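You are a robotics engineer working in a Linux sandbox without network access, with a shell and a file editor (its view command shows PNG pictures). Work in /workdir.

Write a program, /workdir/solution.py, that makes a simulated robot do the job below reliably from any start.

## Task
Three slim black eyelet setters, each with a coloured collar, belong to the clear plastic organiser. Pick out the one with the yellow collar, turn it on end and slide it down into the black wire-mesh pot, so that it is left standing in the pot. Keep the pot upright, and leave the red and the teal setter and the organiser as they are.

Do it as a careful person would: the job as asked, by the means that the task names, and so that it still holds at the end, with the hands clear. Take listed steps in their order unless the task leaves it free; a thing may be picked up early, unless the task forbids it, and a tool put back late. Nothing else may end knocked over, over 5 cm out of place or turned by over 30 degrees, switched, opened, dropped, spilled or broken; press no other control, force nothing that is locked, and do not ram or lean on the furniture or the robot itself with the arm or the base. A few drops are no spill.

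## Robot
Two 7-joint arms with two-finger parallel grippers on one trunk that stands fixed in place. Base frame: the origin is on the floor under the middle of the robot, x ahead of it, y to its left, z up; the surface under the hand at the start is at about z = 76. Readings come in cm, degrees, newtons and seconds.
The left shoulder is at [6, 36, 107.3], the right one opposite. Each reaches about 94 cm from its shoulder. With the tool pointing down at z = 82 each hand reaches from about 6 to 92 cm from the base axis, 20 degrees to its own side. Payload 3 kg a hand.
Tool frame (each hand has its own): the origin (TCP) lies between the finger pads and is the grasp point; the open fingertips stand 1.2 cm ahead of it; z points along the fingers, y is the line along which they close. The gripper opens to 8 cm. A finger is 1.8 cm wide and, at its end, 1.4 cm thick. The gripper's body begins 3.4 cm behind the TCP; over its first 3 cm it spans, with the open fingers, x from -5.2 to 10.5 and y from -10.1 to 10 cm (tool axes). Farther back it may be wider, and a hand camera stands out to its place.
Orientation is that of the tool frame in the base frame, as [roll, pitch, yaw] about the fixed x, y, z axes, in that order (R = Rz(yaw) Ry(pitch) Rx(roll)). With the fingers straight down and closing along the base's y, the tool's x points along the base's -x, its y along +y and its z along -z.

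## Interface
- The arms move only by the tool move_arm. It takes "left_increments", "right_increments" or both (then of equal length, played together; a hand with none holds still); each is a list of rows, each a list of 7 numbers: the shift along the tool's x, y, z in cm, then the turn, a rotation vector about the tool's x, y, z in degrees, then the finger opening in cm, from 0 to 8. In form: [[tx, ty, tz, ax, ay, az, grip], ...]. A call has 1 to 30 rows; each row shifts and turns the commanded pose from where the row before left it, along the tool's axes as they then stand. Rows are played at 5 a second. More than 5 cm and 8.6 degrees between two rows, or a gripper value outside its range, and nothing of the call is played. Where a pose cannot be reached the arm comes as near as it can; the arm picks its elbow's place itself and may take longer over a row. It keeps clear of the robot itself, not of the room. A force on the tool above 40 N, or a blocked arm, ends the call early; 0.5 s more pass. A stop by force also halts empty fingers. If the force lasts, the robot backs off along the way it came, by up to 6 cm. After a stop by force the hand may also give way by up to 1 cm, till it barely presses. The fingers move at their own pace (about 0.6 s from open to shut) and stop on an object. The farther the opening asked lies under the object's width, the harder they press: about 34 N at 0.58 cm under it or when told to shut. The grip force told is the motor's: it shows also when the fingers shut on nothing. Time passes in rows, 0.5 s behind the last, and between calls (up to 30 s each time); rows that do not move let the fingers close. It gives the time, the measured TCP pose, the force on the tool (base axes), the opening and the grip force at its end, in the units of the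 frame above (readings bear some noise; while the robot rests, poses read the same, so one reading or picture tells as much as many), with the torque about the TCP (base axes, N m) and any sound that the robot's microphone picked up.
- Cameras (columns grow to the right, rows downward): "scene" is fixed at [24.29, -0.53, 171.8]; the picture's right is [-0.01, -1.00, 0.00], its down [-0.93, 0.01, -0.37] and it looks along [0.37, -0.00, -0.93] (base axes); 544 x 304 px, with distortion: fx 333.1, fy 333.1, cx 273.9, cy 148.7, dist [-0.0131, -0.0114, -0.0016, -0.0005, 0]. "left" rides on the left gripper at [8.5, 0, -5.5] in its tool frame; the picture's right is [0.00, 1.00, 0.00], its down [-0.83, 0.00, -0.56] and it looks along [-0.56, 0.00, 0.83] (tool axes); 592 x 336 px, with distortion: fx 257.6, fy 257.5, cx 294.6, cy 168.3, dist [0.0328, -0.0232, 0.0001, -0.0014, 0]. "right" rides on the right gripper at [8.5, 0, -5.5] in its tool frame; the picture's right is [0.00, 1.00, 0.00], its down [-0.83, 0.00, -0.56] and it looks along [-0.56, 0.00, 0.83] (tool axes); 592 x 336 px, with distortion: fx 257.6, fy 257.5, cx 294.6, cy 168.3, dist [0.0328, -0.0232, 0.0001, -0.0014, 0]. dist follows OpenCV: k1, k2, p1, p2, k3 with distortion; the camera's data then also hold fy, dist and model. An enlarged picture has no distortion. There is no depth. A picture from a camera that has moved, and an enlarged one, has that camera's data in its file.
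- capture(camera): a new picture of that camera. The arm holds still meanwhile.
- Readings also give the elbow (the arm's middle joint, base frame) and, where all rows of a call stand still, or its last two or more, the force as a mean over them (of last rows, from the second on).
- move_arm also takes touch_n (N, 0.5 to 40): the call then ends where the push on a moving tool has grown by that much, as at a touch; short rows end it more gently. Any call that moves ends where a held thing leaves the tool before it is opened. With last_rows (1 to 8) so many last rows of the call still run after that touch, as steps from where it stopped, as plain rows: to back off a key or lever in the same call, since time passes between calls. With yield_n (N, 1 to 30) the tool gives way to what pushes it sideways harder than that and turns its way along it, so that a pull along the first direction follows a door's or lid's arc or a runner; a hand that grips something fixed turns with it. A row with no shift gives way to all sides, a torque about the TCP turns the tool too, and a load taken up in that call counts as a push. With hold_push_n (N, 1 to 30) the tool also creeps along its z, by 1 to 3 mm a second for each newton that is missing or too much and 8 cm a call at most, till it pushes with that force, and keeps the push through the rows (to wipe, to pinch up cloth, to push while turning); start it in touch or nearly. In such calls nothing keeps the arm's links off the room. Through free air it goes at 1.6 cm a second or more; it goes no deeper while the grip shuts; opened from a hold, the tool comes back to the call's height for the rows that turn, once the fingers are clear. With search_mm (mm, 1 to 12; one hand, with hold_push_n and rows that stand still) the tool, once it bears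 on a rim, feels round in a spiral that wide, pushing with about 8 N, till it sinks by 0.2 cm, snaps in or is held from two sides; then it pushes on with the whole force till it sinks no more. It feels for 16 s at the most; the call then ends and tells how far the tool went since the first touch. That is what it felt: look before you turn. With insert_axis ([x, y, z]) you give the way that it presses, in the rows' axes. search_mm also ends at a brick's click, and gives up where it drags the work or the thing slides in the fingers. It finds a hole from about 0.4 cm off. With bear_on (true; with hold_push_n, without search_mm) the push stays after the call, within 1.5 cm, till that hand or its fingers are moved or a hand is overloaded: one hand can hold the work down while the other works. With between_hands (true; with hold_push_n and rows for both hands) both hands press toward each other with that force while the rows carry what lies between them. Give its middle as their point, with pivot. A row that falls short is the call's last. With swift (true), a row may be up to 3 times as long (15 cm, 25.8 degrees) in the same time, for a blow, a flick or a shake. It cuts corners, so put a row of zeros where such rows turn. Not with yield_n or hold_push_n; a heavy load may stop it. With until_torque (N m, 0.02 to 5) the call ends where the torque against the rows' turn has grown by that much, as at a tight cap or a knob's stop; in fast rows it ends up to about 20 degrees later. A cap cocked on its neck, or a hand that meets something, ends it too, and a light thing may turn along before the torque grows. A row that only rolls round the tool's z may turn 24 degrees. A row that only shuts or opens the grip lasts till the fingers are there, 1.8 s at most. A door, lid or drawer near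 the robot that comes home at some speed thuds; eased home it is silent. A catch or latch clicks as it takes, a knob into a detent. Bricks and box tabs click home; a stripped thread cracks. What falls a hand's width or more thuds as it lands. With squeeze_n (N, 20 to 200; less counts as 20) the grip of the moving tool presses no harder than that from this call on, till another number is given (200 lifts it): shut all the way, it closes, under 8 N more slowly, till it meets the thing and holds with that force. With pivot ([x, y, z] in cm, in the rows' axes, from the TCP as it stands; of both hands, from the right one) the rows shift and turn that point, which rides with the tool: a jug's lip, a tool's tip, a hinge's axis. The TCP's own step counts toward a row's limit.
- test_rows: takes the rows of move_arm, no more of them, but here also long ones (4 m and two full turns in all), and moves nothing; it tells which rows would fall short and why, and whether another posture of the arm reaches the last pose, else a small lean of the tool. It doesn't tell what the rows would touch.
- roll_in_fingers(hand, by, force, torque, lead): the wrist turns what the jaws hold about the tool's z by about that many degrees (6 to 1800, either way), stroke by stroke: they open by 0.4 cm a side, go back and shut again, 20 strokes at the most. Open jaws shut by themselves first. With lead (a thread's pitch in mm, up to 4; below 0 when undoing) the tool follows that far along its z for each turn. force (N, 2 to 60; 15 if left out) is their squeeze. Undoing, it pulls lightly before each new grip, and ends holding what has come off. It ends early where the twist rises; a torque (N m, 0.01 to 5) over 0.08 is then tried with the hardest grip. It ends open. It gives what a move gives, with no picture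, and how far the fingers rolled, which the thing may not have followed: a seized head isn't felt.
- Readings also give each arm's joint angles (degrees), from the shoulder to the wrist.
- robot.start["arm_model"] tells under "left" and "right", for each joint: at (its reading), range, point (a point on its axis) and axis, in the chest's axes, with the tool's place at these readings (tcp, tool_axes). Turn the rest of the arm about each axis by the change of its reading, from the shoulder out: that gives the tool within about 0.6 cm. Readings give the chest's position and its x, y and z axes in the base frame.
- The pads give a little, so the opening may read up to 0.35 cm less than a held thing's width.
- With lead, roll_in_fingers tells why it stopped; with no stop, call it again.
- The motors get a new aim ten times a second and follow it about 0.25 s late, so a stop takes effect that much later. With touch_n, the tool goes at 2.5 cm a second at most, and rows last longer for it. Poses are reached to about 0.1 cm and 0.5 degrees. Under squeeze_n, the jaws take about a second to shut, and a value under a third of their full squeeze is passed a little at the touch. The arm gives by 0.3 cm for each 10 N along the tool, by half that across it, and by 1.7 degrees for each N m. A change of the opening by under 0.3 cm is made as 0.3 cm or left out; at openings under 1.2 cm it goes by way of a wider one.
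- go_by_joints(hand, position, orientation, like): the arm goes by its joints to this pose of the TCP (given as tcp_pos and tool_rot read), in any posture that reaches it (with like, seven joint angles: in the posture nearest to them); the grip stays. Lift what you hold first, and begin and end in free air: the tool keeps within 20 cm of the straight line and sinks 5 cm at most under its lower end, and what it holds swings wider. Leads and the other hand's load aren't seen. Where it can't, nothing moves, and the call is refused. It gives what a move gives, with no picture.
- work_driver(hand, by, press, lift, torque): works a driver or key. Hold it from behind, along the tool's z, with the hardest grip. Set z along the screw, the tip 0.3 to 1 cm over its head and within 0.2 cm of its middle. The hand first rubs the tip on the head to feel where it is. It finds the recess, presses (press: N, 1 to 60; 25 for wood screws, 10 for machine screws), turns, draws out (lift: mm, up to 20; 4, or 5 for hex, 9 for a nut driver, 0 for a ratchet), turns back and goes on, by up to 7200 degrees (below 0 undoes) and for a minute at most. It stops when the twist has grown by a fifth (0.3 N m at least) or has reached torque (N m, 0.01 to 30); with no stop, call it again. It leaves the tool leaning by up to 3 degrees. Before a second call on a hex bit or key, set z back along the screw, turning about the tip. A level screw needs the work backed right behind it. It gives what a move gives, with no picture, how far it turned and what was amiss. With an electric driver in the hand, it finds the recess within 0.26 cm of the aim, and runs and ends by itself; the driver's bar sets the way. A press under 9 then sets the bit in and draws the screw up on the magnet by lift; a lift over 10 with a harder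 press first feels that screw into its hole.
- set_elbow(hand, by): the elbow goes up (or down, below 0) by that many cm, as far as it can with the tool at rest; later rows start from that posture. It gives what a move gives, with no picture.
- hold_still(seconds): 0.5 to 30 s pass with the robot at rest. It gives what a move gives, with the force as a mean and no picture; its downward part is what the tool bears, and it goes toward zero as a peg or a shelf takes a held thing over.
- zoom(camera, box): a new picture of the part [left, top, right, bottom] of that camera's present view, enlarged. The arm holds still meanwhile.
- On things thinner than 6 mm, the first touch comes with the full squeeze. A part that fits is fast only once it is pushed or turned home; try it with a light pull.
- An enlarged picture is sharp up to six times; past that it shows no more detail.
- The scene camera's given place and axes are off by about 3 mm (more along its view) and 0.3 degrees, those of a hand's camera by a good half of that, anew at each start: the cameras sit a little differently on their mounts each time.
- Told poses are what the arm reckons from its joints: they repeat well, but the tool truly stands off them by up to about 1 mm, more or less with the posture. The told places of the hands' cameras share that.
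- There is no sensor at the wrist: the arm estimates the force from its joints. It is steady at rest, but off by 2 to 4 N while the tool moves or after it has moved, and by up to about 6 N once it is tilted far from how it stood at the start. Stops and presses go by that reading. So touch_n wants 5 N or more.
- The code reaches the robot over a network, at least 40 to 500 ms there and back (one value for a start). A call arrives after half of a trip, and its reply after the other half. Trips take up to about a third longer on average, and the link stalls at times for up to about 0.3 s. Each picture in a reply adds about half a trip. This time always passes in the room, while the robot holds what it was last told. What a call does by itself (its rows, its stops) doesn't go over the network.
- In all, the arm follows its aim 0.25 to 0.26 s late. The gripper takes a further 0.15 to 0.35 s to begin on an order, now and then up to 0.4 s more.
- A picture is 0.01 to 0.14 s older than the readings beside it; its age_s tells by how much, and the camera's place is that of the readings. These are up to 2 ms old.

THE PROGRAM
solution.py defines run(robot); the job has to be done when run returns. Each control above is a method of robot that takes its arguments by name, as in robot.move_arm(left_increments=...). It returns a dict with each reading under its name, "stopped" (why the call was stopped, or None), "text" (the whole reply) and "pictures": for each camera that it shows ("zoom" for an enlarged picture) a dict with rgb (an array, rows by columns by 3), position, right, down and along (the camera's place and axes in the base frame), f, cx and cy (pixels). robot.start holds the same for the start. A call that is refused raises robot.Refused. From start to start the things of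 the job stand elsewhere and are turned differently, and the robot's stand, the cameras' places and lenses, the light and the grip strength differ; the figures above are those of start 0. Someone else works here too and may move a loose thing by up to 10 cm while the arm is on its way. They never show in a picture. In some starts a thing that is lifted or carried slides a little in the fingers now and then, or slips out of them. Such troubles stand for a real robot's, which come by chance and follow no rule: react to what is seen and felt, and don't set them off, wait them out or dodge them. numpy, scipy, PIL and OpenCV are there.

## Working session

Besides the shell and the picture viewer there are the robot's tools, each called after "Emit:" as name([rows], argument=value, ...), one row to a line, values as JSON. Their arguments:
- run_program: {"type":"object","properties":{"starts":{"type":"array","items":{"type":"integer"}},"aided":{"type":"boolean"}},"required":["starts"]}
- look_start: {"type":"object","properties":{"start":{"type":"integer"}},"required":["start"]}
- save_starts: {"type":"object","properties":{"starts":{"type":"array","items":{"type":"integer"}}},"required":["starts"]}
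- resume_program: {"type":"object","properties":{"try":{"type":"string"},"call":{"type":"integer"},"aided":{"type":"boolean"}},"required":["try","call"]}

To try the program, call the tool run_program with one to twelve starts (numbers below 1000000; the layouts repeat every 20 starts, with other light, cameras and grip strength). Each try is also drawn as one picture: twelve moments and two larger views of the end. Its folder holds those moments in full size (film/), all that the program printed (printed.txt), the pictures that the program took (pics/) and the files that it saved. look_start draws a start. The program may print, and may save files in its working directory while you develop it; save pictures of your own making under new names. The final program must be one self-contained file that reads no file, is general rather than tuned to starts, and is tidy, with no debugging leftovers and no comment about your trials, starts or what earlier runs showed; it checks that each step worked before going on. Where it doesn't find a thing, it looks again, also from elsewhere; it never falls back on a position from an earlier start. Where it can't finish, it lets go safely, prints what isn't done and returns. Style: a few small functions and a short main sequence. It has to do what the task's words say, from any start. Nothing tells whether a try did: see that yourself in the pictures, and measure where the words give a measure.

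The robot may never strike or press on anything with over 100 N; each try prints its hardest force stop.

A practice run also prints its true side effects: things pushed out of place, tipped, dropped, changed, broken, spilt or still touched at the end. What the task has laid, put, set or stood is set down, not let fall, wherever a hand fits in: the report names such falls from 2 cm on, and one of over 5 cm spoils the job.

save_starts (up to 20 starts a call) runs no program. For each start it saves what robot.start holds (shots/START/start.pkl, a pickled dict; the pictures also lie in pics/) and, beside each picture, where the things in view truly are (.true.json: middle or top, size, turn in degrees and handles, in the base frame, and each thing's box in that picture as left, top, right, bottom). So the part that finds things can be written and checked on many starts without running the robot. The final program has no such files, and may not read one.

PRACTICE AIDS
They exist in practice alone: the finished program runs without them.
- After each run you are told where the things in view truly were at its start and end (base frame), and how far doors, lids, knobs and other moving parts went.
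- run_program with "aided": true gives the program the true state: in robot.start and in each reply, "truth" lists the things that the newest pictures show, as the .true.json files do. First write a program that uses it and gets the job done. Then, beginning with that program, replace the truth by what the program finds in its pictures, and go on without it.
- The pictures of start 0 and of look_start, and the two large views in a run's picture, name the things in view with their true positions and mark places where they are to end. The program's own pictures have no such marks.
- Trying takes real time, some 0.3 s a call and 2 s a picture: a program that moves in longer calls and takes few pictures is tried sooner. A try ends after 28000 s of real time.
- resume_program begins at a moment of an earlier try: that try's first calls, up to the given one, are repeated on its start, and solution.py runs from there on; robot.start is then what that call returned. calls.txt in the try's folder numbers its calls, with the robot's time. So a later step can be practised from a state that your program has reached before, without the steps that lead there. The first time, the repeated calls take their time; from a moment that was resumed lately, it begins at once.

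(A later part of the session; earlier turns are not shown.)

Emit:
run_program(starts=[52,55,56,57,58,59,60,62,63,64,65,66], aided=true)

```text
start 52: the program ran to its end; ended at 516 s after 336 calls; force stops 0; side effects: none; picture: runs/025_start52/film.png
truly, at the start (base frame, cm): yellow eyelet setter middle [76.5, 6.2, 84.0], turned -90.0 degrees; tool pot middle [38.9, -10.2, 80.9], turned -95.0 degrees; gem jar lid middle [57.9, 15.3, 78.2], turned -90.0 degrees; purple gem jar middle [59.2, 15.3, 78.2], turned -90.0 degrees; topaz gem jar middle [61.2, 15.3, 78.2], turned -90.0 degrees; torn envelope middle [59.7, 21.0, 78.2], turned -90.0 degrees; amber gem jar middle [63.2, 15.3, 78.2], turned -90.0 degrees; mauve gem jar middle [65.2, 15.3, 78.2], turned -90.0 degrees; green button middle [59.9, 23.2, 77.4], turned -70.0 degrees; ribbon slide middle [60.7, 9.8, 76.3], turned -90.0 degrees; brad box middle [60.0, 21.2, 76.7], turned -90.0 degrees; maroon button middle [61.0, 23.1, 77.4], turned -70.0 degrees; gold star snap box middle [60.7, 4.5, 77.3], turned -91.0 degrees; bead organiser middle [65.1, 10.0, 78.7], turned -90.0 degrees; eyelet pot lid middle [59.9, -1.1, 78.8], turned -90.0 degrees; rose gem jar middle [67.2, 15.3, 78.2], turned -90.0 degrees
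truly, at the end (base frame, cm): yellow eyelet setter middle [34.6, -7.4, 81.0], turned -60.0 degrees; tool pot middle [32.9, -7.4, 80.9], turned -98.0 degrees; eyelet dish middle [65.0, -43.0, 77.2], turned -90.0 degrees; yellow setter grip middle [35.7, -7.5, 85.4], slid to -0.0 (shut 0.0, open 4.0); torn envelope middle [59.6, 21.0, 78.2], turned -90.0 degrees; setting mat middle [63.0, -23.5, 76.1], turned -89.0 degrees; purple gem jar middle [59.1, 15.3, 78.2], turned -90.0 degrees; topaz gem jar middle [61.1, 15.3, 78.2], turned -90.0 degrees; amber gem jar middle [63.1, 15.3, 78.2], turned -90.0 degrees; seed bead bag middle [68.3, 21.3, 78.8], turned -92.0 degrees; leaf charm packet middle [67.3, 21.1, 76.8], turned -90.0 degrees
truly, parts that move: press lever turns from -48 (shut) to 1 (open) degrees: -48 at the start, -48 to -48 on the way, -48 at the end; teal setter grip slides from 0 (shut) to 40 (open) mm: -0 at the start, -0 to -0 on the way, -0 at the end; yellow setter grip slides from 0 (shut) to 40 (open) mm: -0 at the start, -0 to 0.1 on the way, -0 at the end; organiser lid turns from 0 (shut) to 144 (open) degrees: 144.1 at the start, 144.1 to 145.8 on the way, 145.8 at the end; red setter grip slides from 0 (shut) to 40 (open) mm: -0 at the start, -0 to -0 on the way, -0 at the end
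Looking afresh: the setter slipped out of the fingers
Looking afresh: the setter slipped out of the fingers
Looking afresh: the fingers could not get at the setter
Looking afresh: the setter slipped out of the fingers
Looking afresh: the setter slipped out of the fingers
Looking afresh: the setter slipped out of the fingers
Done.

start 55: the program ran to its end; ended at 285 s after 164 calls; force stops 0; side effects: none; picture: runs/025_start55/film.png
truly, at the start (base frame, cm): yellow eyelet setter middle [81.5, 11.2, 84.0], turned -90.0 degrees; tool pot middle [38.7, 2.4, 80.9], turned 97.0 degrees; torn envelope middle [64.7, 26.0, 78.2], turned -90.0 degrees; green button middle [64.9, 28.2, 77.4], turned -70.0 degrees; maroon button middle [66.0, 28.1, 77.4], turned -70.0 degrees; gem jar lid middle [62.9, 20.3, 78.2], turned -90.0 degrees; brad box middle [65.0, 26.2, 76.7], turned -90.0 degrees; purple gem jar middle [64.2, 20.3, 78.2], turned -90.0 degrees; topaz gem jar middle [66.2, 20.3, 78.2], turned -90.0 degrees; amber gem jar middle [68.2, 20.3, 78.2], turned -90.0 degrees; mauve gem jar middle [70.2, 20.3, 78.2], turned -90.0 degrees; seed bead bag middle [73.4, 26.2, 78.8], turned -90.0 degrees; letter charm middle [63.3, 16.6, 76.3], turned -90.0 degrees; leaf charm packet middle [72.5, 26.1, 76.8], turned -90.0 degrees; rose gem jar middle [72.2, 20.3, 78.2], turned -90.0 degrees; red eyelet setter middle [82.4, 25.8, 84.2], turned -90.0 degrees
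truly, at the end (base frame, cm): yellow eyelet setter middle [40.4, 2.4, 81.0], turned -86.0 degrees; tool pot middle [38.7, 2.4, 80.9], turned 97.0 degrees; torn envelope middle [64.7, 26.0, 78.2], turned -90.0 degrees; brad box middle [64.9, 26.2, 76.7], turned -90.0 degrees; gem jar lid middle [62.9, 20.3, 78.2], turned -90.0 degrees; eyelet dish middle [70.0, -38.0, 77.2], turned -90.0 degrees; purple gem jar middle [64.2, 20.3, 78.2], turned -90.0 degrees; yellow setter grip middle [41.5, 2.3, 85.3], slid to -0.0 (shut 0.0, open 4.0); topaz gem jar middle [66.2, 20.3, 78.2], turned -90.0 degrees; bead scale tare button middle [61.4, -66.5, 77.9], slid to -0.0 (shut 0.0, open 0.2); letter charm middle [63.3, 16.6, 76.3], turned -90.0 degrees; amber gem jar middle [68.2, 20.3, 78.2], turned -90.0 degrees
truly, parts that move: yellow setter grip slides from 0 (shut) to 40 (open) mm: -0 at the start, -0 to 0.1 on the way, -0 at the end; organiser lid turns from 0 (shut) to 144 (open) degrees: 144.1 at the start, 144.1 to 144.2 on the way, 144.2 at the end; teal setter grip slides from 0 (shut) to 40 (open) mm: -0 at the start, -0 to -0 on the way, -0 at the end; red setter grip slides from 0 (shut) to 40 (open) mm: -0 at the start, -0 to -0 on the way, -0 at the end; bead scale tare button slides from 0 (shut) to 2 (open) mm: -0 at the start, -0 to -0 on the way, -0 at the end
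Looking afresh: the setter slipped out of the fingers
Looking afresh: the setter slipped out of the fingers
Done.

start 56: the program ran to its end; ended at 947 s after 513 calls; force stops 0; side effects: none; picture: runs/025_start56/film.png
truly, at the start (base frame, cm): yellow eyelet setter middle [81.5, 6.2, 84.0], turned -90.0 degrees; tool pot middle [41.3, -17.5, 80.9], turned 50.0 degrees; red setter grip middle [86.0, 20.9, 86.8], slid to -0.0 (shut 0.0, open 4.0); red eyelet setter middle [82.4, 20.9, 84.2], turned -90.0 degrees; teal eyelet setter middle [84.3, 17.4, 85.8], turned 99.0 degrees; teal setter grip middle [80.5, 16.5, 83.3], slid to -0.0 (shut 0.0, open 4.0); torn envelope middle [64.7, 21.0, 78.2], turned -90.0 degrees; purple gem jar middle [64.2, 15.3, 78.2], turned -90.0 degrees; gem jar lid middle [62.9, 15.3, 78.2], turned -90.0 degrees; topaz gem jar middle [66.2, 15.3, 78.2], turned -90.0 degrees; maroon button middle [66.0, 23.2, 77.4], turned -70.0 degrees; green button middle [64.9, 23.2, 77.4], turned -70.0 degrees; amber gem jar middle [68.2, 15.3, 78.2], turned -90.0 degrees; black button middle [67.1, 23.2, 77.3], turned -70.0 degrees; mauve gem jar middle [70.2, 15.3, 78.2], turned -90.0 degrees; seed bead bag middle [73.4, 21.2, 78.8], turned -90.0 degrees
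truly, at the end (base frame, cm): yellow eyelet setter middle [43.6, -17.3, 81.0], turned 55.0 degrees; tool pot middle [41.9, -17.5, 80.9], turned 60.0 degrees; yellow setter grip middle [44.7, -17.1, 85.3], slid to -0.0 (shut 0.0, open 4.0); torn envelope middle [64.7, 21.0, 78.2], turned -90.0 degrees; eyelet dish middle [70.0, -43.0, 77.2], turned -90.0 degrees; brad box middle [64.9, 21.2, 76.7], turned -90.0 degrees; setting mat middle [68.0, -23.5, 76.1], turned -88.0 degrees; purple gem jar middle [64.2, 15.3, 78.2], turned -90.0 degrees
truly, parts that move: red setter grip slides from 0 (shut) to 40 (open) mm: -0 at the start, -0 to -0 on the way, -0 at the end; teal setter grip slides from 0 (shut) to 40 (open) mm: -0 at the start, -0 to -0 on the way, -0 at the end; press lever turns from -48 (shut) to 1 (open) degrees: -48 at the start, -48 to -48 on the way, -48 at the end; yellow setter grip slides from 0 (shut) to 40 (open) mm: -0 at the start, -0 to 0.2 on the way, -0 at the end; organiser lid turns from 0 (shut) to 144 (open) degrees: 144.1 at the start, 144.1 to 144.2 on the way, 144.2 at the end
Looking afresh: the setter slipped out of the fingers
Looking afresh: the setter slipped out of the fingers
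Looking afresh: the fingers could not get at the setter
Looking afresh: the setter slipped out of the fingers
Looking afresh: the setter slipped out of the fingers
Looking afresh: the setter slipped out of the fingers
Looking afresh: the setter slipped out of the fingers
Done.

start 57: the program ran to its end; ended at 99 s after 63 calls; force stops 0; side effects: none; picture: runs/025_start57/film.png
truly, at the start (base frame, cm): yellow eyelet setter middle [81.5, 6.2, 84.0], turned -90.0 degrees; tool pot middle [52.7, -15.5, 80.9], turned -29.0 degrees; torn envelope middle [64.7, 21.0, 78.2], turned -90.0 degrees; green button middle [64.9, 23.2, 77.4], turned -70.0 degrees; maroon button middle [66.0, 23.1, 77.4], turned -70.0 degrees; gem jar lid middle [62.9, 15.3, 78.2], turned -90.0 degrees; black button middle [67.1, 23.1, 77.3], turned -70.0 degrees; purple gem jar middle [64.2, 15.3, 78.2], turned -90.0 degrees; brad box middle [65.0, 21.2, 76.7], turned -90.0 degrees; topaz gem jar middle [66.2, 15.3, 78.2], turned -90.0 degrees; amber gem jar middle [68.2, 15.3, 78.2], turned -90.0 degrees; mauve gem jar middle [70.2, 15.3, 78.2], turned -90.0 degrees; seed bead bag middle [73.4, 21.2, 78.8], turned -90.0 degrees; red eyelet setter middle [82.4, 20.8, 84.2], turned -90.0 degrees; setting mat middle [68.0, -23.5, 76.1], turned -89.0 degrees; teal setter grip middle [80.5, 16.5, 83.3], slid to -0.0 (shut 0.0, open 4.0)
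truly, at the end (base frame, cm): yellow eyelet setter middle [54.3, -15.4, 80.9], turned -179.0 degrees; tool pot middle [52.8, -15.5, 80.9], turned -29.0 degrees; yellow setter grip middle [55.5, -15.5, 85.2], slid to -0.0 (shut 0.0, open 4.0); eyelet dish middle [70.0, -43.0, 77.2], turned -90.0 degrees; torn envelope middle [64.7, 21.0, 78.2], turned -90.0 degrees; brad box middle [64.9, 21.2, 76.7], turned -90.0 degrees; gem jar lid middle [62.9, 15.3, 78.2], turned -90.0 degrees; setting mat middle [68.0, -23.5, 76.1], turned -89.0 degrees; purple gem jar middle [64.2, 15.3, 78.2], turned -90.0 degrees
truly, parts that move: teal setter grip slides from 0 (shut) to 40 (open) mm: -0 at the start, -0 to -0 on the way, -0 at the end; press lever turns from -48 (shut) to 1 (open) degrees: -48 at the start, -48 to -48 on the way, -48 at the end; yellow setter grip slides from 0 (shut) to 40 (open) mm: -0 at the start, -0 to 0.3 on the way, -0 at the end; organiser lid turns from 0 (shut) to 144 (open) degrees: 144.1 at the start, 144.1 to 144.2 on the way, 144.2 at the end; red setter grip slides from 0 (shut) to 40 (open) mm: -0 at the start, -0 to -0 on the way, -0 at the end
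Done.

start 58: the program ran to its end; ended at 121 s after 64 calls; force stops 0; side effects: none; picture: runs/025_start58/film.png
truly, at the start (base frame, cm): yellow eyelet setter middle [81.5, 6.2, 84.0], turned -90.0 degrees; tool pot middle [38.3, -3.9, 80.9], turned -169.0 degrees; gem jar lid middle [62.9, 15.3, 78.2], turned -90.0 degrees; purple gem jar middle [64.2, 15.3, 78.2], turned -90.0 degrees; torn envelope middle [64.7, 21.0, 78.2], turned -90.0 degrees; topaz gem jar middle [66.2, 15.3, 78.2], turned -90.0 degrees; green button middle [64.9, 23.2, 77.4], turned -70.0 degrees; maroon button middle [66.0, 23.1, 77.4], turned -70.0 degrees; brad box middle [65.0, 21.2, 76.7], turned -90.0 degrees; letter charm middle [63.3, 11.6, 76.3], turned -90.0 degrees; amber gem jar middle [68.2, 15.3, 78.2], turned -90.0 degrees; ribbon slide middle [65.7, 9.8, 76.3], turned -90.0 degrees; mauve gem jar middle [70.2, 15.3, 78.2], turned -90.0 degrees; gold star snap box middle [65.7, 4.5, 77.3], turned -91.0 degrees; bead organiser middle [70.1, 10.0, 78.7], turned -90.0 degrees; rose gem jar middle [72.2, 15.3, 78.2], turned -90.0 degrees
truly, at the end (base frame, cm): yellow eyelet setter middle [40.3, -3.7, 81.0], turned 178.0 degrees; tool pot middle [38.3, -3.9, 80.9], turned -169.0 degrees; torn envelope middle [64.7, 21.0, 78.2], turned -90.0 degrees; yellow setter grip middle [41.2, -3.7, 85.4], slid to -0.0 (shut 0.0, open 4.0); eyelet dish middle [70.0, -43.0, 77.2], turned -90.0 degrees; brad box middle [64.9, 21.2, 76.7], turned -90.0 degrees; press lever middle [75.1, 59.0, 90.2], turned to -48.0 degrees (shut -48.0, open 1.0); setting mat middle [68.0, -23.5, 76.1], turned -89.0 degrees
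truly, parts that move: press lever turns from -48 (shut) to 1 (open) degrees: -48 at the start, -48 to -48 on the way, -48 at the end; teal setter grip slides from 0 (shut) to 40 (open) mm: -0 at the start, -0 to -0 on the way, -0 at the end; yellow setter grip slides from 0 (shut) to 40 (open) mm: -0 at the start, -0 to 0.1 on the way, -0 at the end; organiser lid turns from 0 (shut) to 144 (open) degrees: 144.1 at the start, 144.1 to 144.2 on the way, 144.2 at the end; red setter grip slides from 0 (shut) to 40 (open) mm: -0 at the start, -0 to -0 on the way, -0 at the end
Done.

start 59: the program ran to its end; ended at 96 s after 63 calls; force stops 0; side effects: none; picture: runs/025_start59/film.png
truly, at the start (base frame, cm): yellow eyelet setter middle [76.5, 6.2, 84.0], turned -90.0 degrees; tool pot middle [44.3, -21.0, 80.9], turned -104.0 degrees; gem jar lid middle [57.9, 15.3, 78.2], turned -90.0 degrees; purple gem jar middle [59.2, 15.3, 78.2], turned -90.0 degrees; torn envelope middle [59.7, 21.0, 78.2], turned -90.0 degrees; topaz gem jar middle [61.2, 15.3, 78.2], turned -90.0 degrees; green button middle [59.9, 23.2, 77.4], turned -70.0 degrees; amber gem jar middle [63.2, 15.3, 78.2], turned -90.0 degrees; maroon button middle [61.0, 23.2, 77.4], turned -70.0 degrees; brad box middle [59.9, 21.2, 76.7], turned -90.0 degrees; mauve gem jar middle [65.2, 15.3, 78.2], turned -90.0 degrees; ribbon slide middle [60.7, 9.8, 76.3], turned -90.0 degrees; bead organiser middle [65.1, 10.0, 78.7], turned -90.0 degrees; gold star snap box middle [60.7, 4.5, 77.3], turned -91.0 degrees; rose gem jar middle [67.2, 15.3, 78.2], turned -90.0 degrees; teal setter grip middle [75.5, 16.5, 83.3], slid to -0.0 (shut 0.0, open 4.0)
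truly, at the end (base frame, cm): yellow eyelet setter middle [46.0, -21.2, 81.0], turned -180.0 degrees; tool pot middle [44.3, -21.0, 80.9], turned -104.0 degrees; yellow setter grip middle [47.1, -21.3, 85.3], slid to -0.0 (shut 0.0, open 4.0); eyelet dish middle [65.0, -43.0, 77.2], turned -90.0 degrees; torn envelope middle [59.7, 21.0, 78.2], turned -90.0 degrees; brad box middle [59.9, 21.2, 76.7], turned -90.0 degrees; setting mat middle [63.0, -23.5, 76.1], turned -88.0 degrees; gem jar lid middle [57.9, 15.3, 78.2], turned -90.0 degrees; purple gem jar middle [59.2, 15.3, 78.2], turned -90.0 degrees; topaz gem jar middle [61.2, 15.3, 78.2], turned -90.0 degrees; amber gem jar middle [63.2, 15.3, 78.2], turned -90.0 degrees; seed bead bag middle [68.4, 21.2, 78.8], turned -90.0 degrees; leaf charm packet middle [67.5, 21.1, 76.8], turned -90.0 degrees; letter charm middle [58.3, 11.6, 76.3], turned -90.0 degrees
truly, parts that move: teal setter grip slides from 0 (shut) to 40 (open) mm: -0 at the start, -0 to -0 on the way, -0 at the end; press lever turns from -48 (shut) to 1 (open) degrees: -48 at the start, -48 to -48 on the way, -48 at the end; yellow setter grip slides from 0 (shut) to 40 (open) mm: -0 at the start, -0 to 0.2 on the way, -0 at the end; organiser lid turns from 0 (shut) to 144 (open) degrees: 144.1 at the start, 144.1 to 144.2 on the way, 144.2 at the end; red setter grip slides from 0 (shut) to 40 (open) mm: -0 at the start, -0 to -0 on the way, -0 at the end
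Done.

start 60: the program ran to its end; ended at 123 s after 64 calls; force stops 0; side effects: none; picture: runs/025_start60/film.png
truly, at the start (base frame, cm): yellow eyelet setter middle [81.5, 6.2, 84.0], turned -90.0 degrees; tool pot middle [51.1, -4.7, 80.9], turned -84.0 degrees; torn envelope middle [64.7, 21.0, 78.2], turned -90.0 degrees; gem jar lid middle [62.9, 15.3, 78.2], turned -90.0 degrees; purple gem jar middle [64.2, 15.3, 78.2], turned -90.0 degrees; maroon button middle [66.0, 23.1, 77.4], turned -70.0 degrees; brad box middle [65.0, 21.2, 76.7], turned -90.0 degrees; topaz gem jar middle [66.2, 15.3, 78.2], turned -90.0 degrees; amber gem jar middle [68.2, 15.3, 78.2], turned -90.0 degrees; letter charm middle [63.3, 11.6, 76.3], turned -90.0 degrees; mauve gem jar middle [70.2, 15.3, 78.2], turned -90.0 degrees; eyelet pot lid middle [64.9, -1.1, 78.8], turned -90.0 degrees; ribbon slide middle [65.7, 9.8, 76.3], turned -90.0 degrees; seed bead bag middle [73.4, 21.2, 78.8], turned -90.0 degrees; rose gem jar middle [72.2, 15.3, 78.2], turned -90.0 degrees
truly, at the end (base frame, cm): yellow eyelet setter middle [52.8, -5.0, 81.0], turned 179.0 degrees; tool pot middle [51.1, -4.7, 80.9], turned -84.0 degrees; black eyelet middle [68.4, -43.4, 77.0], turned -90.0 degrees; torn envelope middle [64.7, 21.0, 78.2], turned -90.0 degrees; eyelet dish middle [70.0, -43.0, 77.2], turned -90.0 degrees; nickel eyelet middle [70.3, -41.8, 77.0], turned -90.0 degrees; maroon button middle [66.0, 23.1, 77.4], turned -70.0 degrees; brass eyelet middle [70.7, -44.5, 77.0], turned -90.0 degrees; brad box middle [64.9, 21.2, 76.7], turned -90.0 degrees; yellow setter grip middle [53.9, -5.0, 85.4], slid to -0.0 (shut 0.0, open 4.0);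 copper eyelet middle [71.7, -42.8, 77.0], turned -90.0 degrees; gem jar lid middle [62.9, 15.3, 78.2], turned -90.0 degrees; setting mat middle [68.0, -23.5, 76.1], turned -89.0 degrees; purple gem jar middle [64.2, 15.3, 78.2], turned -90.0 degrees
truly, parts that move: press lever turns from -48 (shut) to 1 (open) degrees: -48 at the start, -48 to -48 on the way, -48 at the end; yellow setter grip slides from 0 (shut) to 40 (open) mm: -0 at the start, -0 to 0.1 on the way, -0 at the end; organiser lid turns from 0 (shut) to 144 (open) degrees: 144.1 at the start, 144.1 to 144.2 on the way, 144.2 at the end; teal setter grip slides from 0 (shut) to 40 (open) mm: -0 at the start, -0 to -0 on the way, -0 at the end; red setter grip slides from 0 (shut) to 40 (open) mm: -0 at the start, -0 to -0 on the way, -0 at the end
Done.

start 62: the program ran to its end; ended at 103 s after 64 calls; force stops 0; side effects: none; picture: runs/025_start62/film.png
truly, at the start (base frame, cm): yellow eyelet setter middle [81.5, 6.2, 84.0], turned -90.0 degrees; tool pot middle [42.5, -3.0, 80.9], turned 17.0 degrees; setting mat middle [68.0, -23.5, 76.1], turned -89.0 degrees; eyelet pot lid middle [64.9, -1.1, 78.8], turned -90.0 degrees; gem jar lid middle [62.9, 15.3, 78.2], turned -90.0 degrees; torn envelope middle [64.7, 21.0, 78.2], turned -90.0 degrees; eyelet pot middle [64.7, -1.1, 77.5], turned -90.0 degrees; purple gem jar middle [64.2, 15.3, 78.2], turned -90.0 degrees; maroon button middle [66.0, 23.1, 77.4], turned -70.0 degrees; pewter flower snap box middle [70.5, -1.2, 77.3], turned -90.0 degrees; brad box middle [65.0, 21.2, 76.7], turned -90.0 degrees; topaz gem jar middle [66.2, 15.3, 78.2], turned -90.0 degrees; amber gem jar middle [68.2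, 15.3, 78.2], turned -90.0 degrees; gold star snap box middle [65.7, 4.5, 77.3], turned -91.0 degrees; moonstone envelope middle [74.9, -1.1, 77.7], turned -90.0 degrees; mauve gem jar middle [70.2, 15.3, 78.2], turned -90.0 degrees
truly, at the end (base frame, cm): yellow eyelet setter middle [44.2, -3.3, 81.0], turned -179.0 degrees; tool pot middle [42.5, -3.0, 80.9], turned 17.0 degrees; black eyelet middle [68.4, -43.4, 77.0], turned -90.0 degrees; torn envelope middle [64.7, 21.0, 78.2], turned -90.0 degrees; eyelet dish middle [70.0, -43.0, 77.2], turned -90.0 degrees; yellow setter grip middle [45.3, -3.3, 85.3], slid to -0.0 (shut 0.0, open 4.0); brad box middle [64.9, 21.2, 76.7], turned -90.0 degrees; setting mat middle [68.0, -23.5, 76.1], turned -89.0 degrees; purple gem jar middle [64.2, 15.3, 78.2], turned -90.0 degrees
truly, parts that move: yellow setter grip slides from 0 (shut) to 40 (open) mm: -0 at the start, -0 to 0.2 on the way, -0 at the end; press lever turns from -48 (shut) to 1 (open) degrees: -48 at the start, -48 to -48 on the way, -48 at the end; teal setter grip slides from 0 (shut) to 40 (open) mm: -0 at the start, -0 to -0 on the way, -0 at the end; organiser lid turns from 0 (shut) to 144 (open) degrees: 144.1 at the start, 144.1 to 144.4 on the way, 144.4 at the end; red setter grip slides from 0 (shut) to 40 (open) mm: -0 at the start, -0 to -0 on the way, -0 at the end
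Done.

start 63: the program ran to its end; ended at 128 s after 63 calls; force stops 0; side effects: none; picture: runs/025_start63/film.png
truly, at the start (base frame, cm): yellow eyelet setter middle [81.5, 6.2, 84.0], turned -90.0 degrees; tool pot middle [46.5, -18.4, 80.9], turned 77.0 degrees; gem jar lid middle [62.9, 15.3, 78.2], turned -90.0 degrees; purple gem jar middle [64.2, 15.3, 78.2], turned -90.0 degrees; topaz gem jar middle [66.2, 15.3, 78.2], turned -90.0 degrees; torn envelope middle [64.7, 21.0, 78.2], turned -90.0 degrees; letter charm middle [63.3, 11.6, 76.3], turned -90.0 degrees; amber gem jar middle [68.2, 15.3, 78.2], turned -90.0 degrees; ribbon slide middle [65.7, 9.8, 76.3], turned -90.0 degrees; green button middle [64.9, 23.2, 77.4], turned -70.0 degrees; gold star snap box middle [65.7, 4.5, 77.3], turned -91.0 degrees; brad box middle [64.9, 21.2, 76.7], turned -90.0 degrees; maroon button middle [66.0, 23.2, 77.4], turned -70.0 degrees; mauve gem jar middle [70.2, 15.3, 78.2], turned -90.0 degrees; eyelet pot lid middle [64.9, -1.1, 78.8], turned -90.0 degrees; bead organiser middle [70.1, 10.0, 78.7], turned -90.0 degrees
truly, at the end (base frame, cm): yellow eyelet setter middle [48.4, -18.3, 81.0], turned 179.0 degrees; tool pot middle [46.5, -18.4, 80.9], turned 77.0 degrees; yellow setter grip middle [49.4, -18.2, 85.4], slid to -0.0 (shut 0.0, open 4.0); torn envelope middle [64.7, 21.0, 78.2], turned -90.0 degrees; eyelet dish middle [70.0, -43.0, 77.2], turned -90.0 degrees; brad box middle [64.9, 21.2, 76.7], turned -90.0 degrees; gem jar lid middle [62.8, 15.3, 78.2], turned -90.0 degrees; setting mat middle [68.0, -23.5, 76.1], turned -88.0 degrees; purple gem jar middle [64.2, 15.3, 78.2], turned -90.0 degrees
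truly, parts that move: press lever turns from -48 (shut) to 1 (open) degrees: -48 at the start, -48 to -48 on the way, -48 at the end; yellow setter grip slides from 0 (shut) to 40 (open) mm: -0 at the start, -0 to 0.2 on the way, -0 at the end; organiser lid turns from 0 (shut) to 144 (open) degrees: 144.1 at the start, 144.1 to 144.8 on the way, 144.8 at the end; teal setter grip slides from 0 (shut) to 40 (open) mm: -0 at the start, -0 to -0 on the way, -0 at the end; red setter grip slides from 0 (shut) to 40 (open) mm: -0 at the start, -0 to -0 on the way, -0 at the end
Done.

start 64: the program ran to its end; ended at 588 s after 362 calls; force stops 0; side effects: none; picture: runs/025_start64/film.png
truly, at the start (base frame, cm): yellow eyelet setter middle [76.5, 1.2, 84.0], turned -90.0 degrees; tool pot middle [42.3, -23.0, 80.9], turned 80.0 degrees; torn envelope middle [59.7, 16.0, 78.2], turned -90.0 degrees; red eyelet setter middle [77.4, 15.9, 84.2], turned -90.0 degrees; gem jar lid middle [57.9, 10.3, 78.2], turned -90.0 degrees; green button middle [59.9, 18.2, 77.4], turned -70.0 degrees; maroon button middle [61.0, 18.2, 77.4], turned -70.0 degrees; red setter grip middle [81.0, 15.9, 86.8], slid to -0.0 (shut 0.0, open 4.0); teal setter grip middle [75.5, 11.5, 83.3], slid to -0.0 (shut 0.0, open 4.0); purple gem jar middle [59.2, 10.3, 78.2], turned -90.0 degrees; teal eyelet setter middle [79.3, 12.4, 85.8], turned 99.0 degrees; black button middle [62.1, 18.2, 77.3], turned -70.0 degrees; topaz gem jar middle [61.2, 10.3, 78.2], turned -90.0 degrees; amber gem jar middle [63.2, 10.3, 78.2], turned -90.0 degrees; brad box middle [59.9, 16.2, 76.7], turned -90.0 degrees; mauve gem jar middle [65.2, 10.3, 78.2], turned -90.0 degrees
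truly, at the end (base frame, cm): yellow eyelet setter middle [43.8, -21.8, 81.0], turned 63.0 degrees; tool pot middle [42.2, -22.5, 80.9], turned 77.0 degrees; yellow setter grip middle [44.8, -21.3, 85.3], slid to -0.0 (shut 0.0, open 4.0); eyelet dish middle [65.0, -48.0, 77.2], turned -90.0 degrees; setting mat middle [63.0, -28.5, 76.1], turned -88.0 degrees; torn envelope middle [59.7, 16.0, 78.2], turned -90.0 degrees; brad box middle [59.9, 16.2, 76.7], turned -90.0 degrees; gem jar lid middle [57.9, 10.3, 78.2], turned -90.0 degrees
truly, parts that move: red setter grip slides from 0 (shut) to 40 (open) mm: -0 at the start, -0 to -0 on the way, -0 at the end; teal setter grip slides from 0 (shut) to 40 (open) mm: -0 at the start, -0 to -0 on the way, -0 at the end; press lever turns from -48 (shut) to 1 (open) degrees: -48 at the start, -48 to -48 on the way, -48 at the end; yellow setter grip slides from 0 (shut) to 40 (open) mm: -0 at the start, -0 to 0.2 on the way, -0 at the end; organiser lid turns from 0 (shut) to 144 (open) degrees: 144.1 at the start, 144.1 to 144.2 on the way, 144.2 at the end
Looking afresh: the setter slipped out of the fingers
Looking afresh: the fingers could not get at the setter
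Looking afresh: the setter slipped out of the fingers
Looking afresh: the setter slipped out of the fingers
Looking afresh: the setter slipped out of the fingers
Done.

start 65: the program ran to its end; ended at 121 s after 64 calls; force stops 0; side effects: none; picture: runs/025_start65/film.png
truly, at the start (base frame, cm): yellow eyelet setter middle [81.5, 11.2, 84.0], turned -90.0 degrees; tool pot middle [52.8, -1.1, 80.9], turned 13.0 degrees; red eyelet setter middle [82.4, 25.9, 84.2], turned -90.0 degrees; teal eyelet setter middle [84.3, 22.4, 85.8], turned 99.0 degrees; teal setter grip middle [80.5, 21.5, 83.3], slid to -0.0 (shut 0.0, open 4.0); red setter grip middle [86.0, 25.9, 86.8], slid to -0.0 (shut 0.0, open 4.0); torn envelope middle [64.7, 26.0, 78.2], turned -90.0 degrees; purple gem jar middle [64.2, 20.3, 78.2], turned -90.0 degrees; gem jar lid middle [62.9, 20.3, 78.2], turned -90.0 degrees; topaz gem jar middle [66.2, 20.3, 78.2], turned -90.0 degrees; amber gem jar middle [68.2, 20.3, 78.2], turned -90.0 degrees; maroon button middle [66.0, 28.2, 77.4], turned -70.0 degrees; green button middle [64.9, 28.2, 77.4], turned -70.0 degrees; black button middle [67.1, 28.2, 77.3], turned -70.0 degrees; mauve gem jar middle [70.2, 20.3, 78.2], turned -90.0 degrees; brad box middle [64.9, 26.2, 76.7], turned -90.0 degrees
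truly, at the end (base frame, cm): yellow eyelet setter middle [54.6, -0.8, 81.0], turned 178.0 degrees; tool pot middle [52.8, -1.1, 80.9], turned 13.0 degrees; torn envelope middle [64.7, 26.0, 78.2], turned -90.0 degrees; maroon button middle [66.0, 28.2, 77.4], turned -70.0 degrees; black eyelet middle [68.4, -38.4, 77.0], turned -90.0 degrees; brad box middle [64.9, 26.2, 76.7], turned -90.0 degrees; gem jar lid middle [62.9, 20.3, 78.2], turned -90.0 degrees; eyelet dish middle [70.0, -38.0, 77.2], turned -90.0 degrees; purple gem jar middle [64.2, 20.3, 78.2], turned -90.0 degrees; nickel eyelet middle [70.3, -36.8, 77.0], turned -90.0 degrees; brass eyelet middle [70.7, -39.5, 77.0], turned -90.0 degrees; copper eyelet middle [71.7, -37.8, 77.0], turned -90.0 degrees; topaz gem jar middle [66.2, 20.3, 78.2], turned -90.0 degrees; bead scale tare button middle [61.4, -66.5, 77.9], slid to -0.0 (shut 0.0, open 0.2); letter charm middle [63.3, 16.6, 76.3], turned -90.0 degrees; amber gem jar middle [68.2, 20.3, 78.2], turned -90.0 degrees
truly, parts that move: teal setter grip slides from 0 (shut) to 40 (open) mm: -0 at the start, -0 to -0 on the way, -0 at the end; red setter grip slides from 0 (shut) to 40 (open) mm: -0 at the start, -0 to -0 on the way, -0 at the end; yellow setter grip slides from 0 (shut) to 40 (open) mm: -0 at the start, -0 to 0.1 on the way, -0 at the end; organiser lid turns from 0 (shut) to 144 (open) degrees: 144.1 at the start, 144.1 to 144.2 on the way, 144.2 at the end; bead scale tare button slides from 0 (shut) to 2 (open) mm: -0 at the start, -0 to -0 on the way, -0 at the end
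Done.

start 66: the program ran to its end; ended at 102 s after 64 calls; force stops 0; side effects: none; picture: runs/025_start66/film.png
truly, at the start (base frame, cm): yellow eyelet setter middle [76.5, 6.2, 84.0], turned -90.0 degrees; tool pot middle [49.9, -3.5, 80.9], turned 158.0 degrees; torn envelope middle [59.7, 21.0, 78.2], turned -90.0 degrees; gem jar lid middle [57.9, 15.3, 78.2], turned -90.0 degrees; green button middle [59.9, 23.2, 77.4], turned -70.0 degrees; maroon button middle [61.0, 23.1, 77.4], turned -70.0 degrees; purple gem jar middle [59.2, 15.3, 78.2], turned -90.0 degrees; brad box middle [60.0, 21.2, 76.7], turned -90.0 degrees; topaz gem jar middle [61.2, 15.3, 78.2], turned -90.0 degrees; amber gem jar middle [63.2, 15.3, 78.2], turned -90.0 degrees; mauve gem jar middle [65.2, 15.3, 78.2], turned -90.0 degrees; setting mat middle [63.0, -23.5, 76.1], turned -89.0 degrees; seed bead bag middle [68.4, 21.2, 78.8], turned -90.0 degrees; letter charm middle [58.3, 11.6, 76.3], turned -90.0 degrees; red eyelet setter middle [77.4, 20.8, 84.2], turned -90.0 degrees; teal setter grip middle [75.5, 16.5, 83.3], slid to -0.0 (shut 0.0, open 4.0)
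truly, at the end (base frame, cm): yellow eyelet setter middle [51.9, -3.3, 81.0], turned 179.0 degrees; tool pot middle [49.9, -3.5, 80.9], turned 158.0 degrees; eyelet dish middle [65.0, -43.0, 77.2], turned -90.0 degrees; green button middle [59.9, 23.2, 77.4], turned -70.0 degrees; press lever middle [70.1, 59.0, 90.2], turned to -48.0 degrees (shut -48.0, open 1.0); torn envelope middle [59.7, 21.0, 78.2], turned -90.0 degrees; maroon button middle [61.0, 23.1, 77.4], turned -70.0 degrees; brad box middle [60.0, 21.2, 76.7], turned -90.0 degrees; setting mat middle [63.0, -23.5, 76.1], turned -89.0 degrees; gem jar lid middle [57.9, 15.3, 78.2], turned -90.0 degrees; purple gem jar middle [59.2, 15.3, 78.2], turned -90.0 degrees; topaz gem jar middle [61.2, 15.3, 78.2], turned -90.0 degrees; amber gem jar middle [63.2, 15.3, 78.2], turned -90.0 degrees; yellow setter grip middle [52.8, -3.2, 85.4], slid to -0.0 (shut 0.0, open 4.0); seed bead bag middle [68.4, 21.2, 78.8], turned -90.0 degrees; leaf charm packet middle [67.5, 21.1, 76.8], turned -90.0 degrees
truly, parts that move: teal setter grip slides from 0 (shut) to 40 (open) mm: -0 at the start, -0 to -0 on the way, -0 at the end; press lever turns from -48 (shut) to 1 (open) degrees: -48 at the start, -48 to -48 on the way, -48 at the end; yellow setter grip slides from 0 (shut) to 40 (open) mm: -0 at the start, -0 to -0 on the way, -0 at the end; organiser lid turns from 0 (shut) to 144 (open) degrees: 144.1 at the start, 144.1 to 144.1 on the way, 144.1 at the end; red setter grip slides from 0 (shut) to 40 (open) mm: -0 at the start, -0 to -0 on the way, -0 at the end
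Done.
```

```bash
cd /workdir && python t15.py 25; python t17.py 25; echo; for s in 52 64; do d=025_start$s; echo "== $d"; grep -E "FORCED|grasp|fingers \[|force on the tool|held thing|TROUBLE|slide|clear|close|NOREACH" runs/$d/log.txt | sed -E 's/ org .*STOP.*/ STOP/; s/ org .*//; s/ STOP.*/ STOP/; s/, /,/g; s/,80.9\] [-0-9.]+\/0/]/; s/\.0([],/])/\1/g' | cut -c1-130 | uniq; done
```

```text
025_start62  [5.0,0.0,0.0,1.0,0.9]  close +0.11 insp +0.49 ax +0.39 y -0.10 tcp_above 0.70 False org +0.0
025_start56  [5.0,0.0,0.0,1.0,0.99] close +0.14 insp +0.61 ax +0.20 y +0.30 tcp_above 0.73 False org +0.0
025_start66  [5.0,0.0,0.0,1.0,0.9]  close +0.00 insp -0.08 ax +0.05 y -0.10 tcp_above 0.78 False org +0.0
025_start58  [5.0,0.0,0.0,1.0,1.03] close +0.14 insp +0.94 ax +0.34 y +0.00 tcp_above 0.81 False org +0.0
025_start65  [5.0,0.0,0.0,1.0,1.02] close +0.14 insp +0.47 ax +0.17 y +0.00 tcp_above 0.81 False org +0.0
025_start52  [5.0,0.0,0.0,1.0,1.06] close +0.22 insp +0.28 ax +0.06 y +0.00 tcp_above 0.86 False org +0.0
025_start59  [5.0,0.0,0.0,1.0,1.03] close +0.03 insp +0.36 ax +0.00 y +0.00 tcp_above 0.86 False org +0.0
025_start60  [5.0,0.0,0.0,1.0,0.88] close +0.11 insp +0.44 ax +0.31 y +0.10 tcp_above 0.89 False org +0.0
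025_start57  [5.0,0.0,0.0,1.0,1.03] close +0.08 insp +0.69 ax +0.15 y +0.00 tcp_above 0.95 False org +0.0
025_start55  [5.0,0.0,0.0,1.0,0.94] close -0.05 insp +0.33 ax +0.14 y -0.20 tcp_above 1.00 False org +0.0
025_start63  [5.0,0.0,0.0,1.0,1.07] close +0.00 insp +0.34 ax -0.22 y -0.10 tcp_above 1.03 False org -0.1
025_start64  [5.0,0.0,0.0,1.0,1.01] close -0.08 insp +0.72 ax +0.01 y -0.30 tcp_above 1.08 False org +0.0
[ 0.07  0.47  0.14 -0.03  0.88] [0.09 0.25 0.16 0.14 0.11]
025_start52 OK lL5>lid rH21>table rT15>table rT5>table rT5>table
025_start55 OK rH9>table lT5>table
025_start56 OK rH7>table rH21>table rT13>table rT5>table lT5>table lT5>table
025_start57 OK | 025_start58 OK | 025_start59 OK | 025_start60 OK | 025_start62 OK | 025_start63 OK | 025_start64 OK rH21>table rT22>table lT18>table lT5>table
025_start65 OK | 025_start66 OK | 
== 025_start52
      close [0.51,0.61,0.59] mid [76.6,6.2,83.8] ax [0.84,0.02,0.54] score 0.57 ERR ax -0.02 lat 0.24
      clear 87
      grasp [5,0,0,1,1.06]
 45.2 l fingers [76.3,6.2,84.9] w 0.93 yell[76.5,6.3,84] -89/57 tool[38.9,-10.2]
 46.3 l move [76.2,6.1,89.8] err 0.14 0.0 w 0.0 yell[76.5,6.2,84] -89/57 tool[38.9,-10.2] STOP
      TROUBLE the setter slipped out of the fingers
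      close [0.51,0.62,0.57] mid [76.6,6.2,83.8] ax [0.84,0.01,0.54] score 0.57 ERR ax -0.02 lat 0.22
      clear 88
      grasp [5,0,0,1,1.04]
 90.5 l fingers [76.4,6.2,84.8] w 0.93 yell[76.5,6.3,84] -89/57 tool[38.9,-10.2]
107.6 r fingers [42.3,9.8,100] w 1.3 yell[41.9,14.8,95.2] 180/47 tool[38.9,-10.2]
109.4 l fingers [42,14.9,96.2] w 4.0 yell[41.9,14.8,95.2] 180/47 tool[38.9,-10.2]
117.8 r move [41.2,-5.7,100.7] err 4.71 1.4 w 0.0 yell[44.5,-5.8,76.7] -144/90 tool[38.9,-10.2] STOP
      TROUBLE the setter slipped out of the fingers
      close [0,0.38,0.54] mid [44.5,-5.8,76.7] ax [0.64,-0.77,0] score 0.31 ERR ax 0.08 lat 0.09
      close [0.29,0.47,0.47] mid [44.9,-6,76.7] ax [0.58,-0.81,0] score 0.41 ERR ax 0.40 lat 0.30
      clear 0
      slide [-5.5,-9.53,0] pot [39.4,-10.3] score 0.69 ERR 0.50
172.5 r fingers [39.5,-6.3,85.8] w 0.0 yell[44.4,-5.8,76.7] -144/90 tool[32.8,-7.4]
173.7 r fingers [39.5,-6.3,85.8] w 2.61 yell[44.4,-5.8,76.7] -144/90 tool[32.8,-7.4]
183.4 r fingers [39.4,-14.1,85.9] w 0.0 yell[44.4,-5.8,76.7] -144/90 tool[32.8,-7.4]
184.8 r fingers [39.4,-14.1,85.9] w 2.61 yell[44.4,-5.8,76.7] -144/90 tool[32.8,-7.4]
      TROUBLE the fingers could not get at the setter
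      close [0,0.37,0.56] mid [44.6,-5.8,76.7] ax [0.62,-0.79,0] score 0.31 ERR ax 0.15 lat 0.19
      close [0.37,0.62,0.76] mid [44.9,-5.9,76.7] ax [0.58,-0.81,0] score 0.58 ERR ax 0.36 lat 0.32
      clear 11
      grasp [11.1,0,0,1,0.7]
245.4 r fingers [48.7,-11.2,77.4] w 1.28 yell[44.6,-5.7,76.7] -143/90 tool[32.8,-7.4]
248.2 r move [48.6,-11.3,92] err 2.97 0.2 w 0.0 yell[48.4,-13.2,76.7] 48/90 tool[32.8,-7.4] STOP
      TROUBLE the setter slipped out of the fingers
      close [0,0.43,0.57] mid [46.5,-15.5,76.7] ax [0.78,-0.62,0] score 0.33 ERR ax 0.18 lat 0.02
      close [0.41,0.66,0.66] mid [46.9,-15.6,76.7] ax [0.73,-0.68,0] score 0.58 ERR ax 0.45 lat 0.21
      clear 99
      grasp [5,0,0,1,0.7]
310.1 r fingers [47,-16,77.4] w 0.93 yell[46.4,-15.5,76.7] -133/90 tool[32.8,-7.4]
311.2 r move [46.9,-16,82.4] err 0.07 0.0 w 0.0 yell[46.5,-15.6,76.7] -133/90 tool[32.8,-7.4] STOP
      TROUBLE the setter slipped out of the fingers
      close [0,0.41,0.56] mid [46.6,-15.7,76.7] ax [0.77,-0.64,0] score 0.32 ERR ax 0.12 lat 0.02
      close [0,0.41,0.52] mid [46.6,-15.7,76.7] ax [0.78,-0.63,0] score 0.31 ERR ax 0.13 lat 0.04
      close [0.41,0.69,0.68] mid [46.9,-15.7,76.7] ax [0.73,-0.69,0] score 0.59 ERR ax 0.37 lat 0.20
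      clear 99
      grasp [5,0,0,1,0.7]
387.1 r fingers [47,-16.1,77.4] w 0.93 yell[46.5,-15.6,76.7] -133/90 tool[32.8,-7.4]
388.4 r move [47,-16.1,82.4] err 0.05 0.1 w 0.0 yell[46.7,-15.7,76.7] -133/90 tool[32.8,-7.4] STOP
      TROUBLE the setter slipped out of the fingers
      close [0,0.41,0.54] mid [46.8,-15.8,76.7] ax [0.78,-0.63,0] score 0.32 ERR ax 0.18 lat 0.01
      close [0.39,0.68,0.7] mid [47.1,-15.8,76.7] ax [0.72,-0.69,0] score 0.59 ERR ax 0.35 lat 0.17
      clear 99
      grasp [5,0,0,1,0.7]
457.1 r fingers [47.3,-16.3,77.4] w 0.93 yell[46.7,-15.7,76.7] -133/90 tool[32.8,-7.4]
476.1 l fingers [42.4,19.9,99] w 1.33 yell[42,15.3,94.7] -50/47 tool[32.8,-7.4]
477.5 r fingers [42.1,15.1,95.9] w 4.0 yell[42,15.3,94.7] -50/47 tool[32.8,-7.4]
496.3 l move [34.6,-7.4,87.4] err 1.88 0.1 w 1.33 yell[33.8,-7.3,81.1] -60/4 tool[32.9,-7.4] STOP
497.7 l fingers [34.6,-7.4,87.4] w 2.61 yell[34.6,-7.4,81] -60/13 tool[32.9,-7.4]
== 025_start64
      close [0.64,0.69,0.68] mid [76.2,0.9,83.9] ax [0.85,0.01,0.53] score 0.67 ERR ax -0.30 lat 0.29
      clear 91
      grasp [5,0,0,1,1.01]
 44.2 l fingers [75.9,0.9,84.9] w 0.89 yell[76.5,1,84] -89/57 tool[42.3,-23]
 60.5 r fingers [42,0.1,99.9] w 1.31 yell[42,4.6,95.2] 179/44 tool[42.3,-23]
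 61.9 l fingers [42,5.4,96] w 3.99 yell[42,4.7,95.2] 179/44 tool[42.3,-23]
 71.5 r move [43.2,-15.4,100.9] err 7.40 2.0 w 0.0 yell[46.9,-17,77] 33/92 tool[42.3,-23.2] STOP
      TROUBLE the setter slipped out of the fingers
      close [0,0.51,0.64] mid [46.7,-17.3,76.7] ax [0.82,-0.57,0] score 0.38 ERR ax -0.04 lat 0.33
      clear 0
      slide [-9.53,-5.5,0] pot [42.4,-23] score 0.73 ERR 0.18
118.8 r fingers [42.4,-19.2,86] w 0.36 yell[46.9,-17.1,76.7] -30/90 tool[42.4,-22.9]
124.8 r fingers [32.9,-24.7,85.9] w 2.56 yell[46.9,-17.1,76.7] -30/90 tool[32.9,-28.4]
      TROUBLE the fingers could not get at the setter
      close [0,0.49,0.57] mid [46.7,-17.3,76.7] ax [0.8,-0.6,0] score 0.35 ERR ax -0.08 lat 0.30
      close [0,0.55,0.6] mid [46.7,-17.3,76.7] ax [0.82,-0.58,0] score 0.39 ERR ax -0.10 lat 0.28
      clear 113
      grasp [5,0,0,1,0.7]
185.5 r fingers [47.1,-17.2,77.4] w 0.91 yell[46.9,-17,76.7] -128/90 tool[32.9,-28.4]
191.8 r move [44,-5.1,95] err 8.32 50.3 w 0.0 yell[44.5,-6.4,76.7] 35/90 tool[32.9,-28.4] STOP
      TROUBLE the setter slipped out of the fingers
      close [0.02,0.3,0.3] mid [44.4,-6.6,76.7] ax [0.83,0.55,0] score 0.21 ERR ax -0.22 lat 0.06
      close [0.39,0.66,0.64] mid [44.4,-6.3,76.7] ax [0.85,0.53,0] score 0.56 ERR ax -0.02 lat 0.08
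      clear 84
      grasp [5,0,0,1,0.7]
253.2 r fingers [44.7,-6.1,77.4] w 0.91 yell[44.4,-6.3,76.7] 122/90 tool[32.9,-28.4]
263.6 r move [41.9,3.1,77.4] err 1.67 0.2 w 0.91 yell[41.9,2.7,76.7] -180/90 tool[32.9,-28.4] STOP
265.0 r fingers [42,3,77.4] w 3.02 yell[42,2.7,76.7] 178/90 tool[32.9,-28.4]
      close [0,0.11,0.45] mid [42.8,1.5,78.3] ax [0.38,0.77,0.52] score 0.19 ERR ax 0.19 lat 2.19
      close [0,0.33,0.39] mid [42.1,1.5,77.5] ax [0.2,0.91,0.37] score 0.24 ERR ax -0.72 lat 1.23
      close [0.75,0.62,0.66] mid [41.7,2.5,76.7] ax [-0,1,0] score 0.68 ERR ax -0.18 lat 0.29
      clear 120
      grasp [5,0,0,1,0.7]
350.1 l fingers [42.4,2.9,77.4] w 0.91 yell[42.4,2.7,76.7] 1/90 tool[32.9,-28.4]
356.1 l move [42.2,3.5,95.2] err 1.84 136.4 w 0.0 yell[43.9,3.7,76.7] -34/90 tool[32.9,-28.4] STOP
      TROUBLE the setter slipped out of the fingers
      close [0.07,0.4,0.58] mid [43.6,3.4,76.7] ax [0.56,0.83,0] score 0.35 ERR ax -0.39 lat 0.10
      close [0.48,0,0.07] mid [62.3,16.7,79.5] ax [-0.58,-0.11,0.8] score 0.19 ERR ax -9.91 lat 20.44
      close [0.53,0.62,0.73] mid [43.5,3.4,76.7] ax [0.56,0.83,0] score 0.63 ERR ax -0.42 lat 0.14
      clear 77
      grasp [5,0,0,1,0.7]
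442.4 l fingers [44.1,3.5,77.4] w 0.91 yell[44.1,3.5,76.7] -34/90 tool[32.9,-28.4]
443.7 l move [44.2,3.5,82.4] err 0.04 0.1 w 0.0 yell[43.6,3.2,76.7] 65/90 tool[32.9,-28.4] STOP
      TROUBLE the setter slipped out of the fingers
      close [0.51,0,0.08] mid [62.4,16.7,79.4] ax [-0.57,-0.13,0.81] score 0.20 ERR ax -10.28 lat 20.93
      close [0.09,0.43,0.64] mid [43.3,3,76.7] ax [0.55,0.83,0] score 0.39 ERR ax -0.37 lat 0.13
      clear 80
      grasp [5,0,0,1,0.7]
504.4 l fingers [43.8,3,77.4] w 0.91 yell[43.8,3,76.7] -33/90 tool[32.9,-28.4]
523.0 r fingers [42,-0.1,99.6] w 1.31 yell[42.1,4.7,95.2] 89/46 tool[32.9,-28.4]
524.5 l fingers [42.1,5.2,95.8] w 4.01 yell[42.1,4.7,95.2] 89/46 tool[32.9,-28.4]
543.2 r move [34.5,-28,87.7] err 2.22 0.3 w 1.29 yell[33.9,-28.1,81] 89/6 tool[32.9,-28.4] STOP
544.7 r fingers [34.4,-28.1,87.7] w 2.6 yell[34.6,-28.1,81] 90/14 tool[32.9,-28.4]
      slide [9.47,5.53,-0] pot [32.8,-28.2] score 0.84 ERR 0.18
566.7 r fingers [32.9,-24.3,85.7] w 0.34 yell[34.5,-27.6,81] 82/14 tool[32.8,-28]
572.5 r fingers [42.4,-18.8,85.9] w 2.62 yell[43.8,-21.8,81] 63/14 tool[42.2,-22.5]
```

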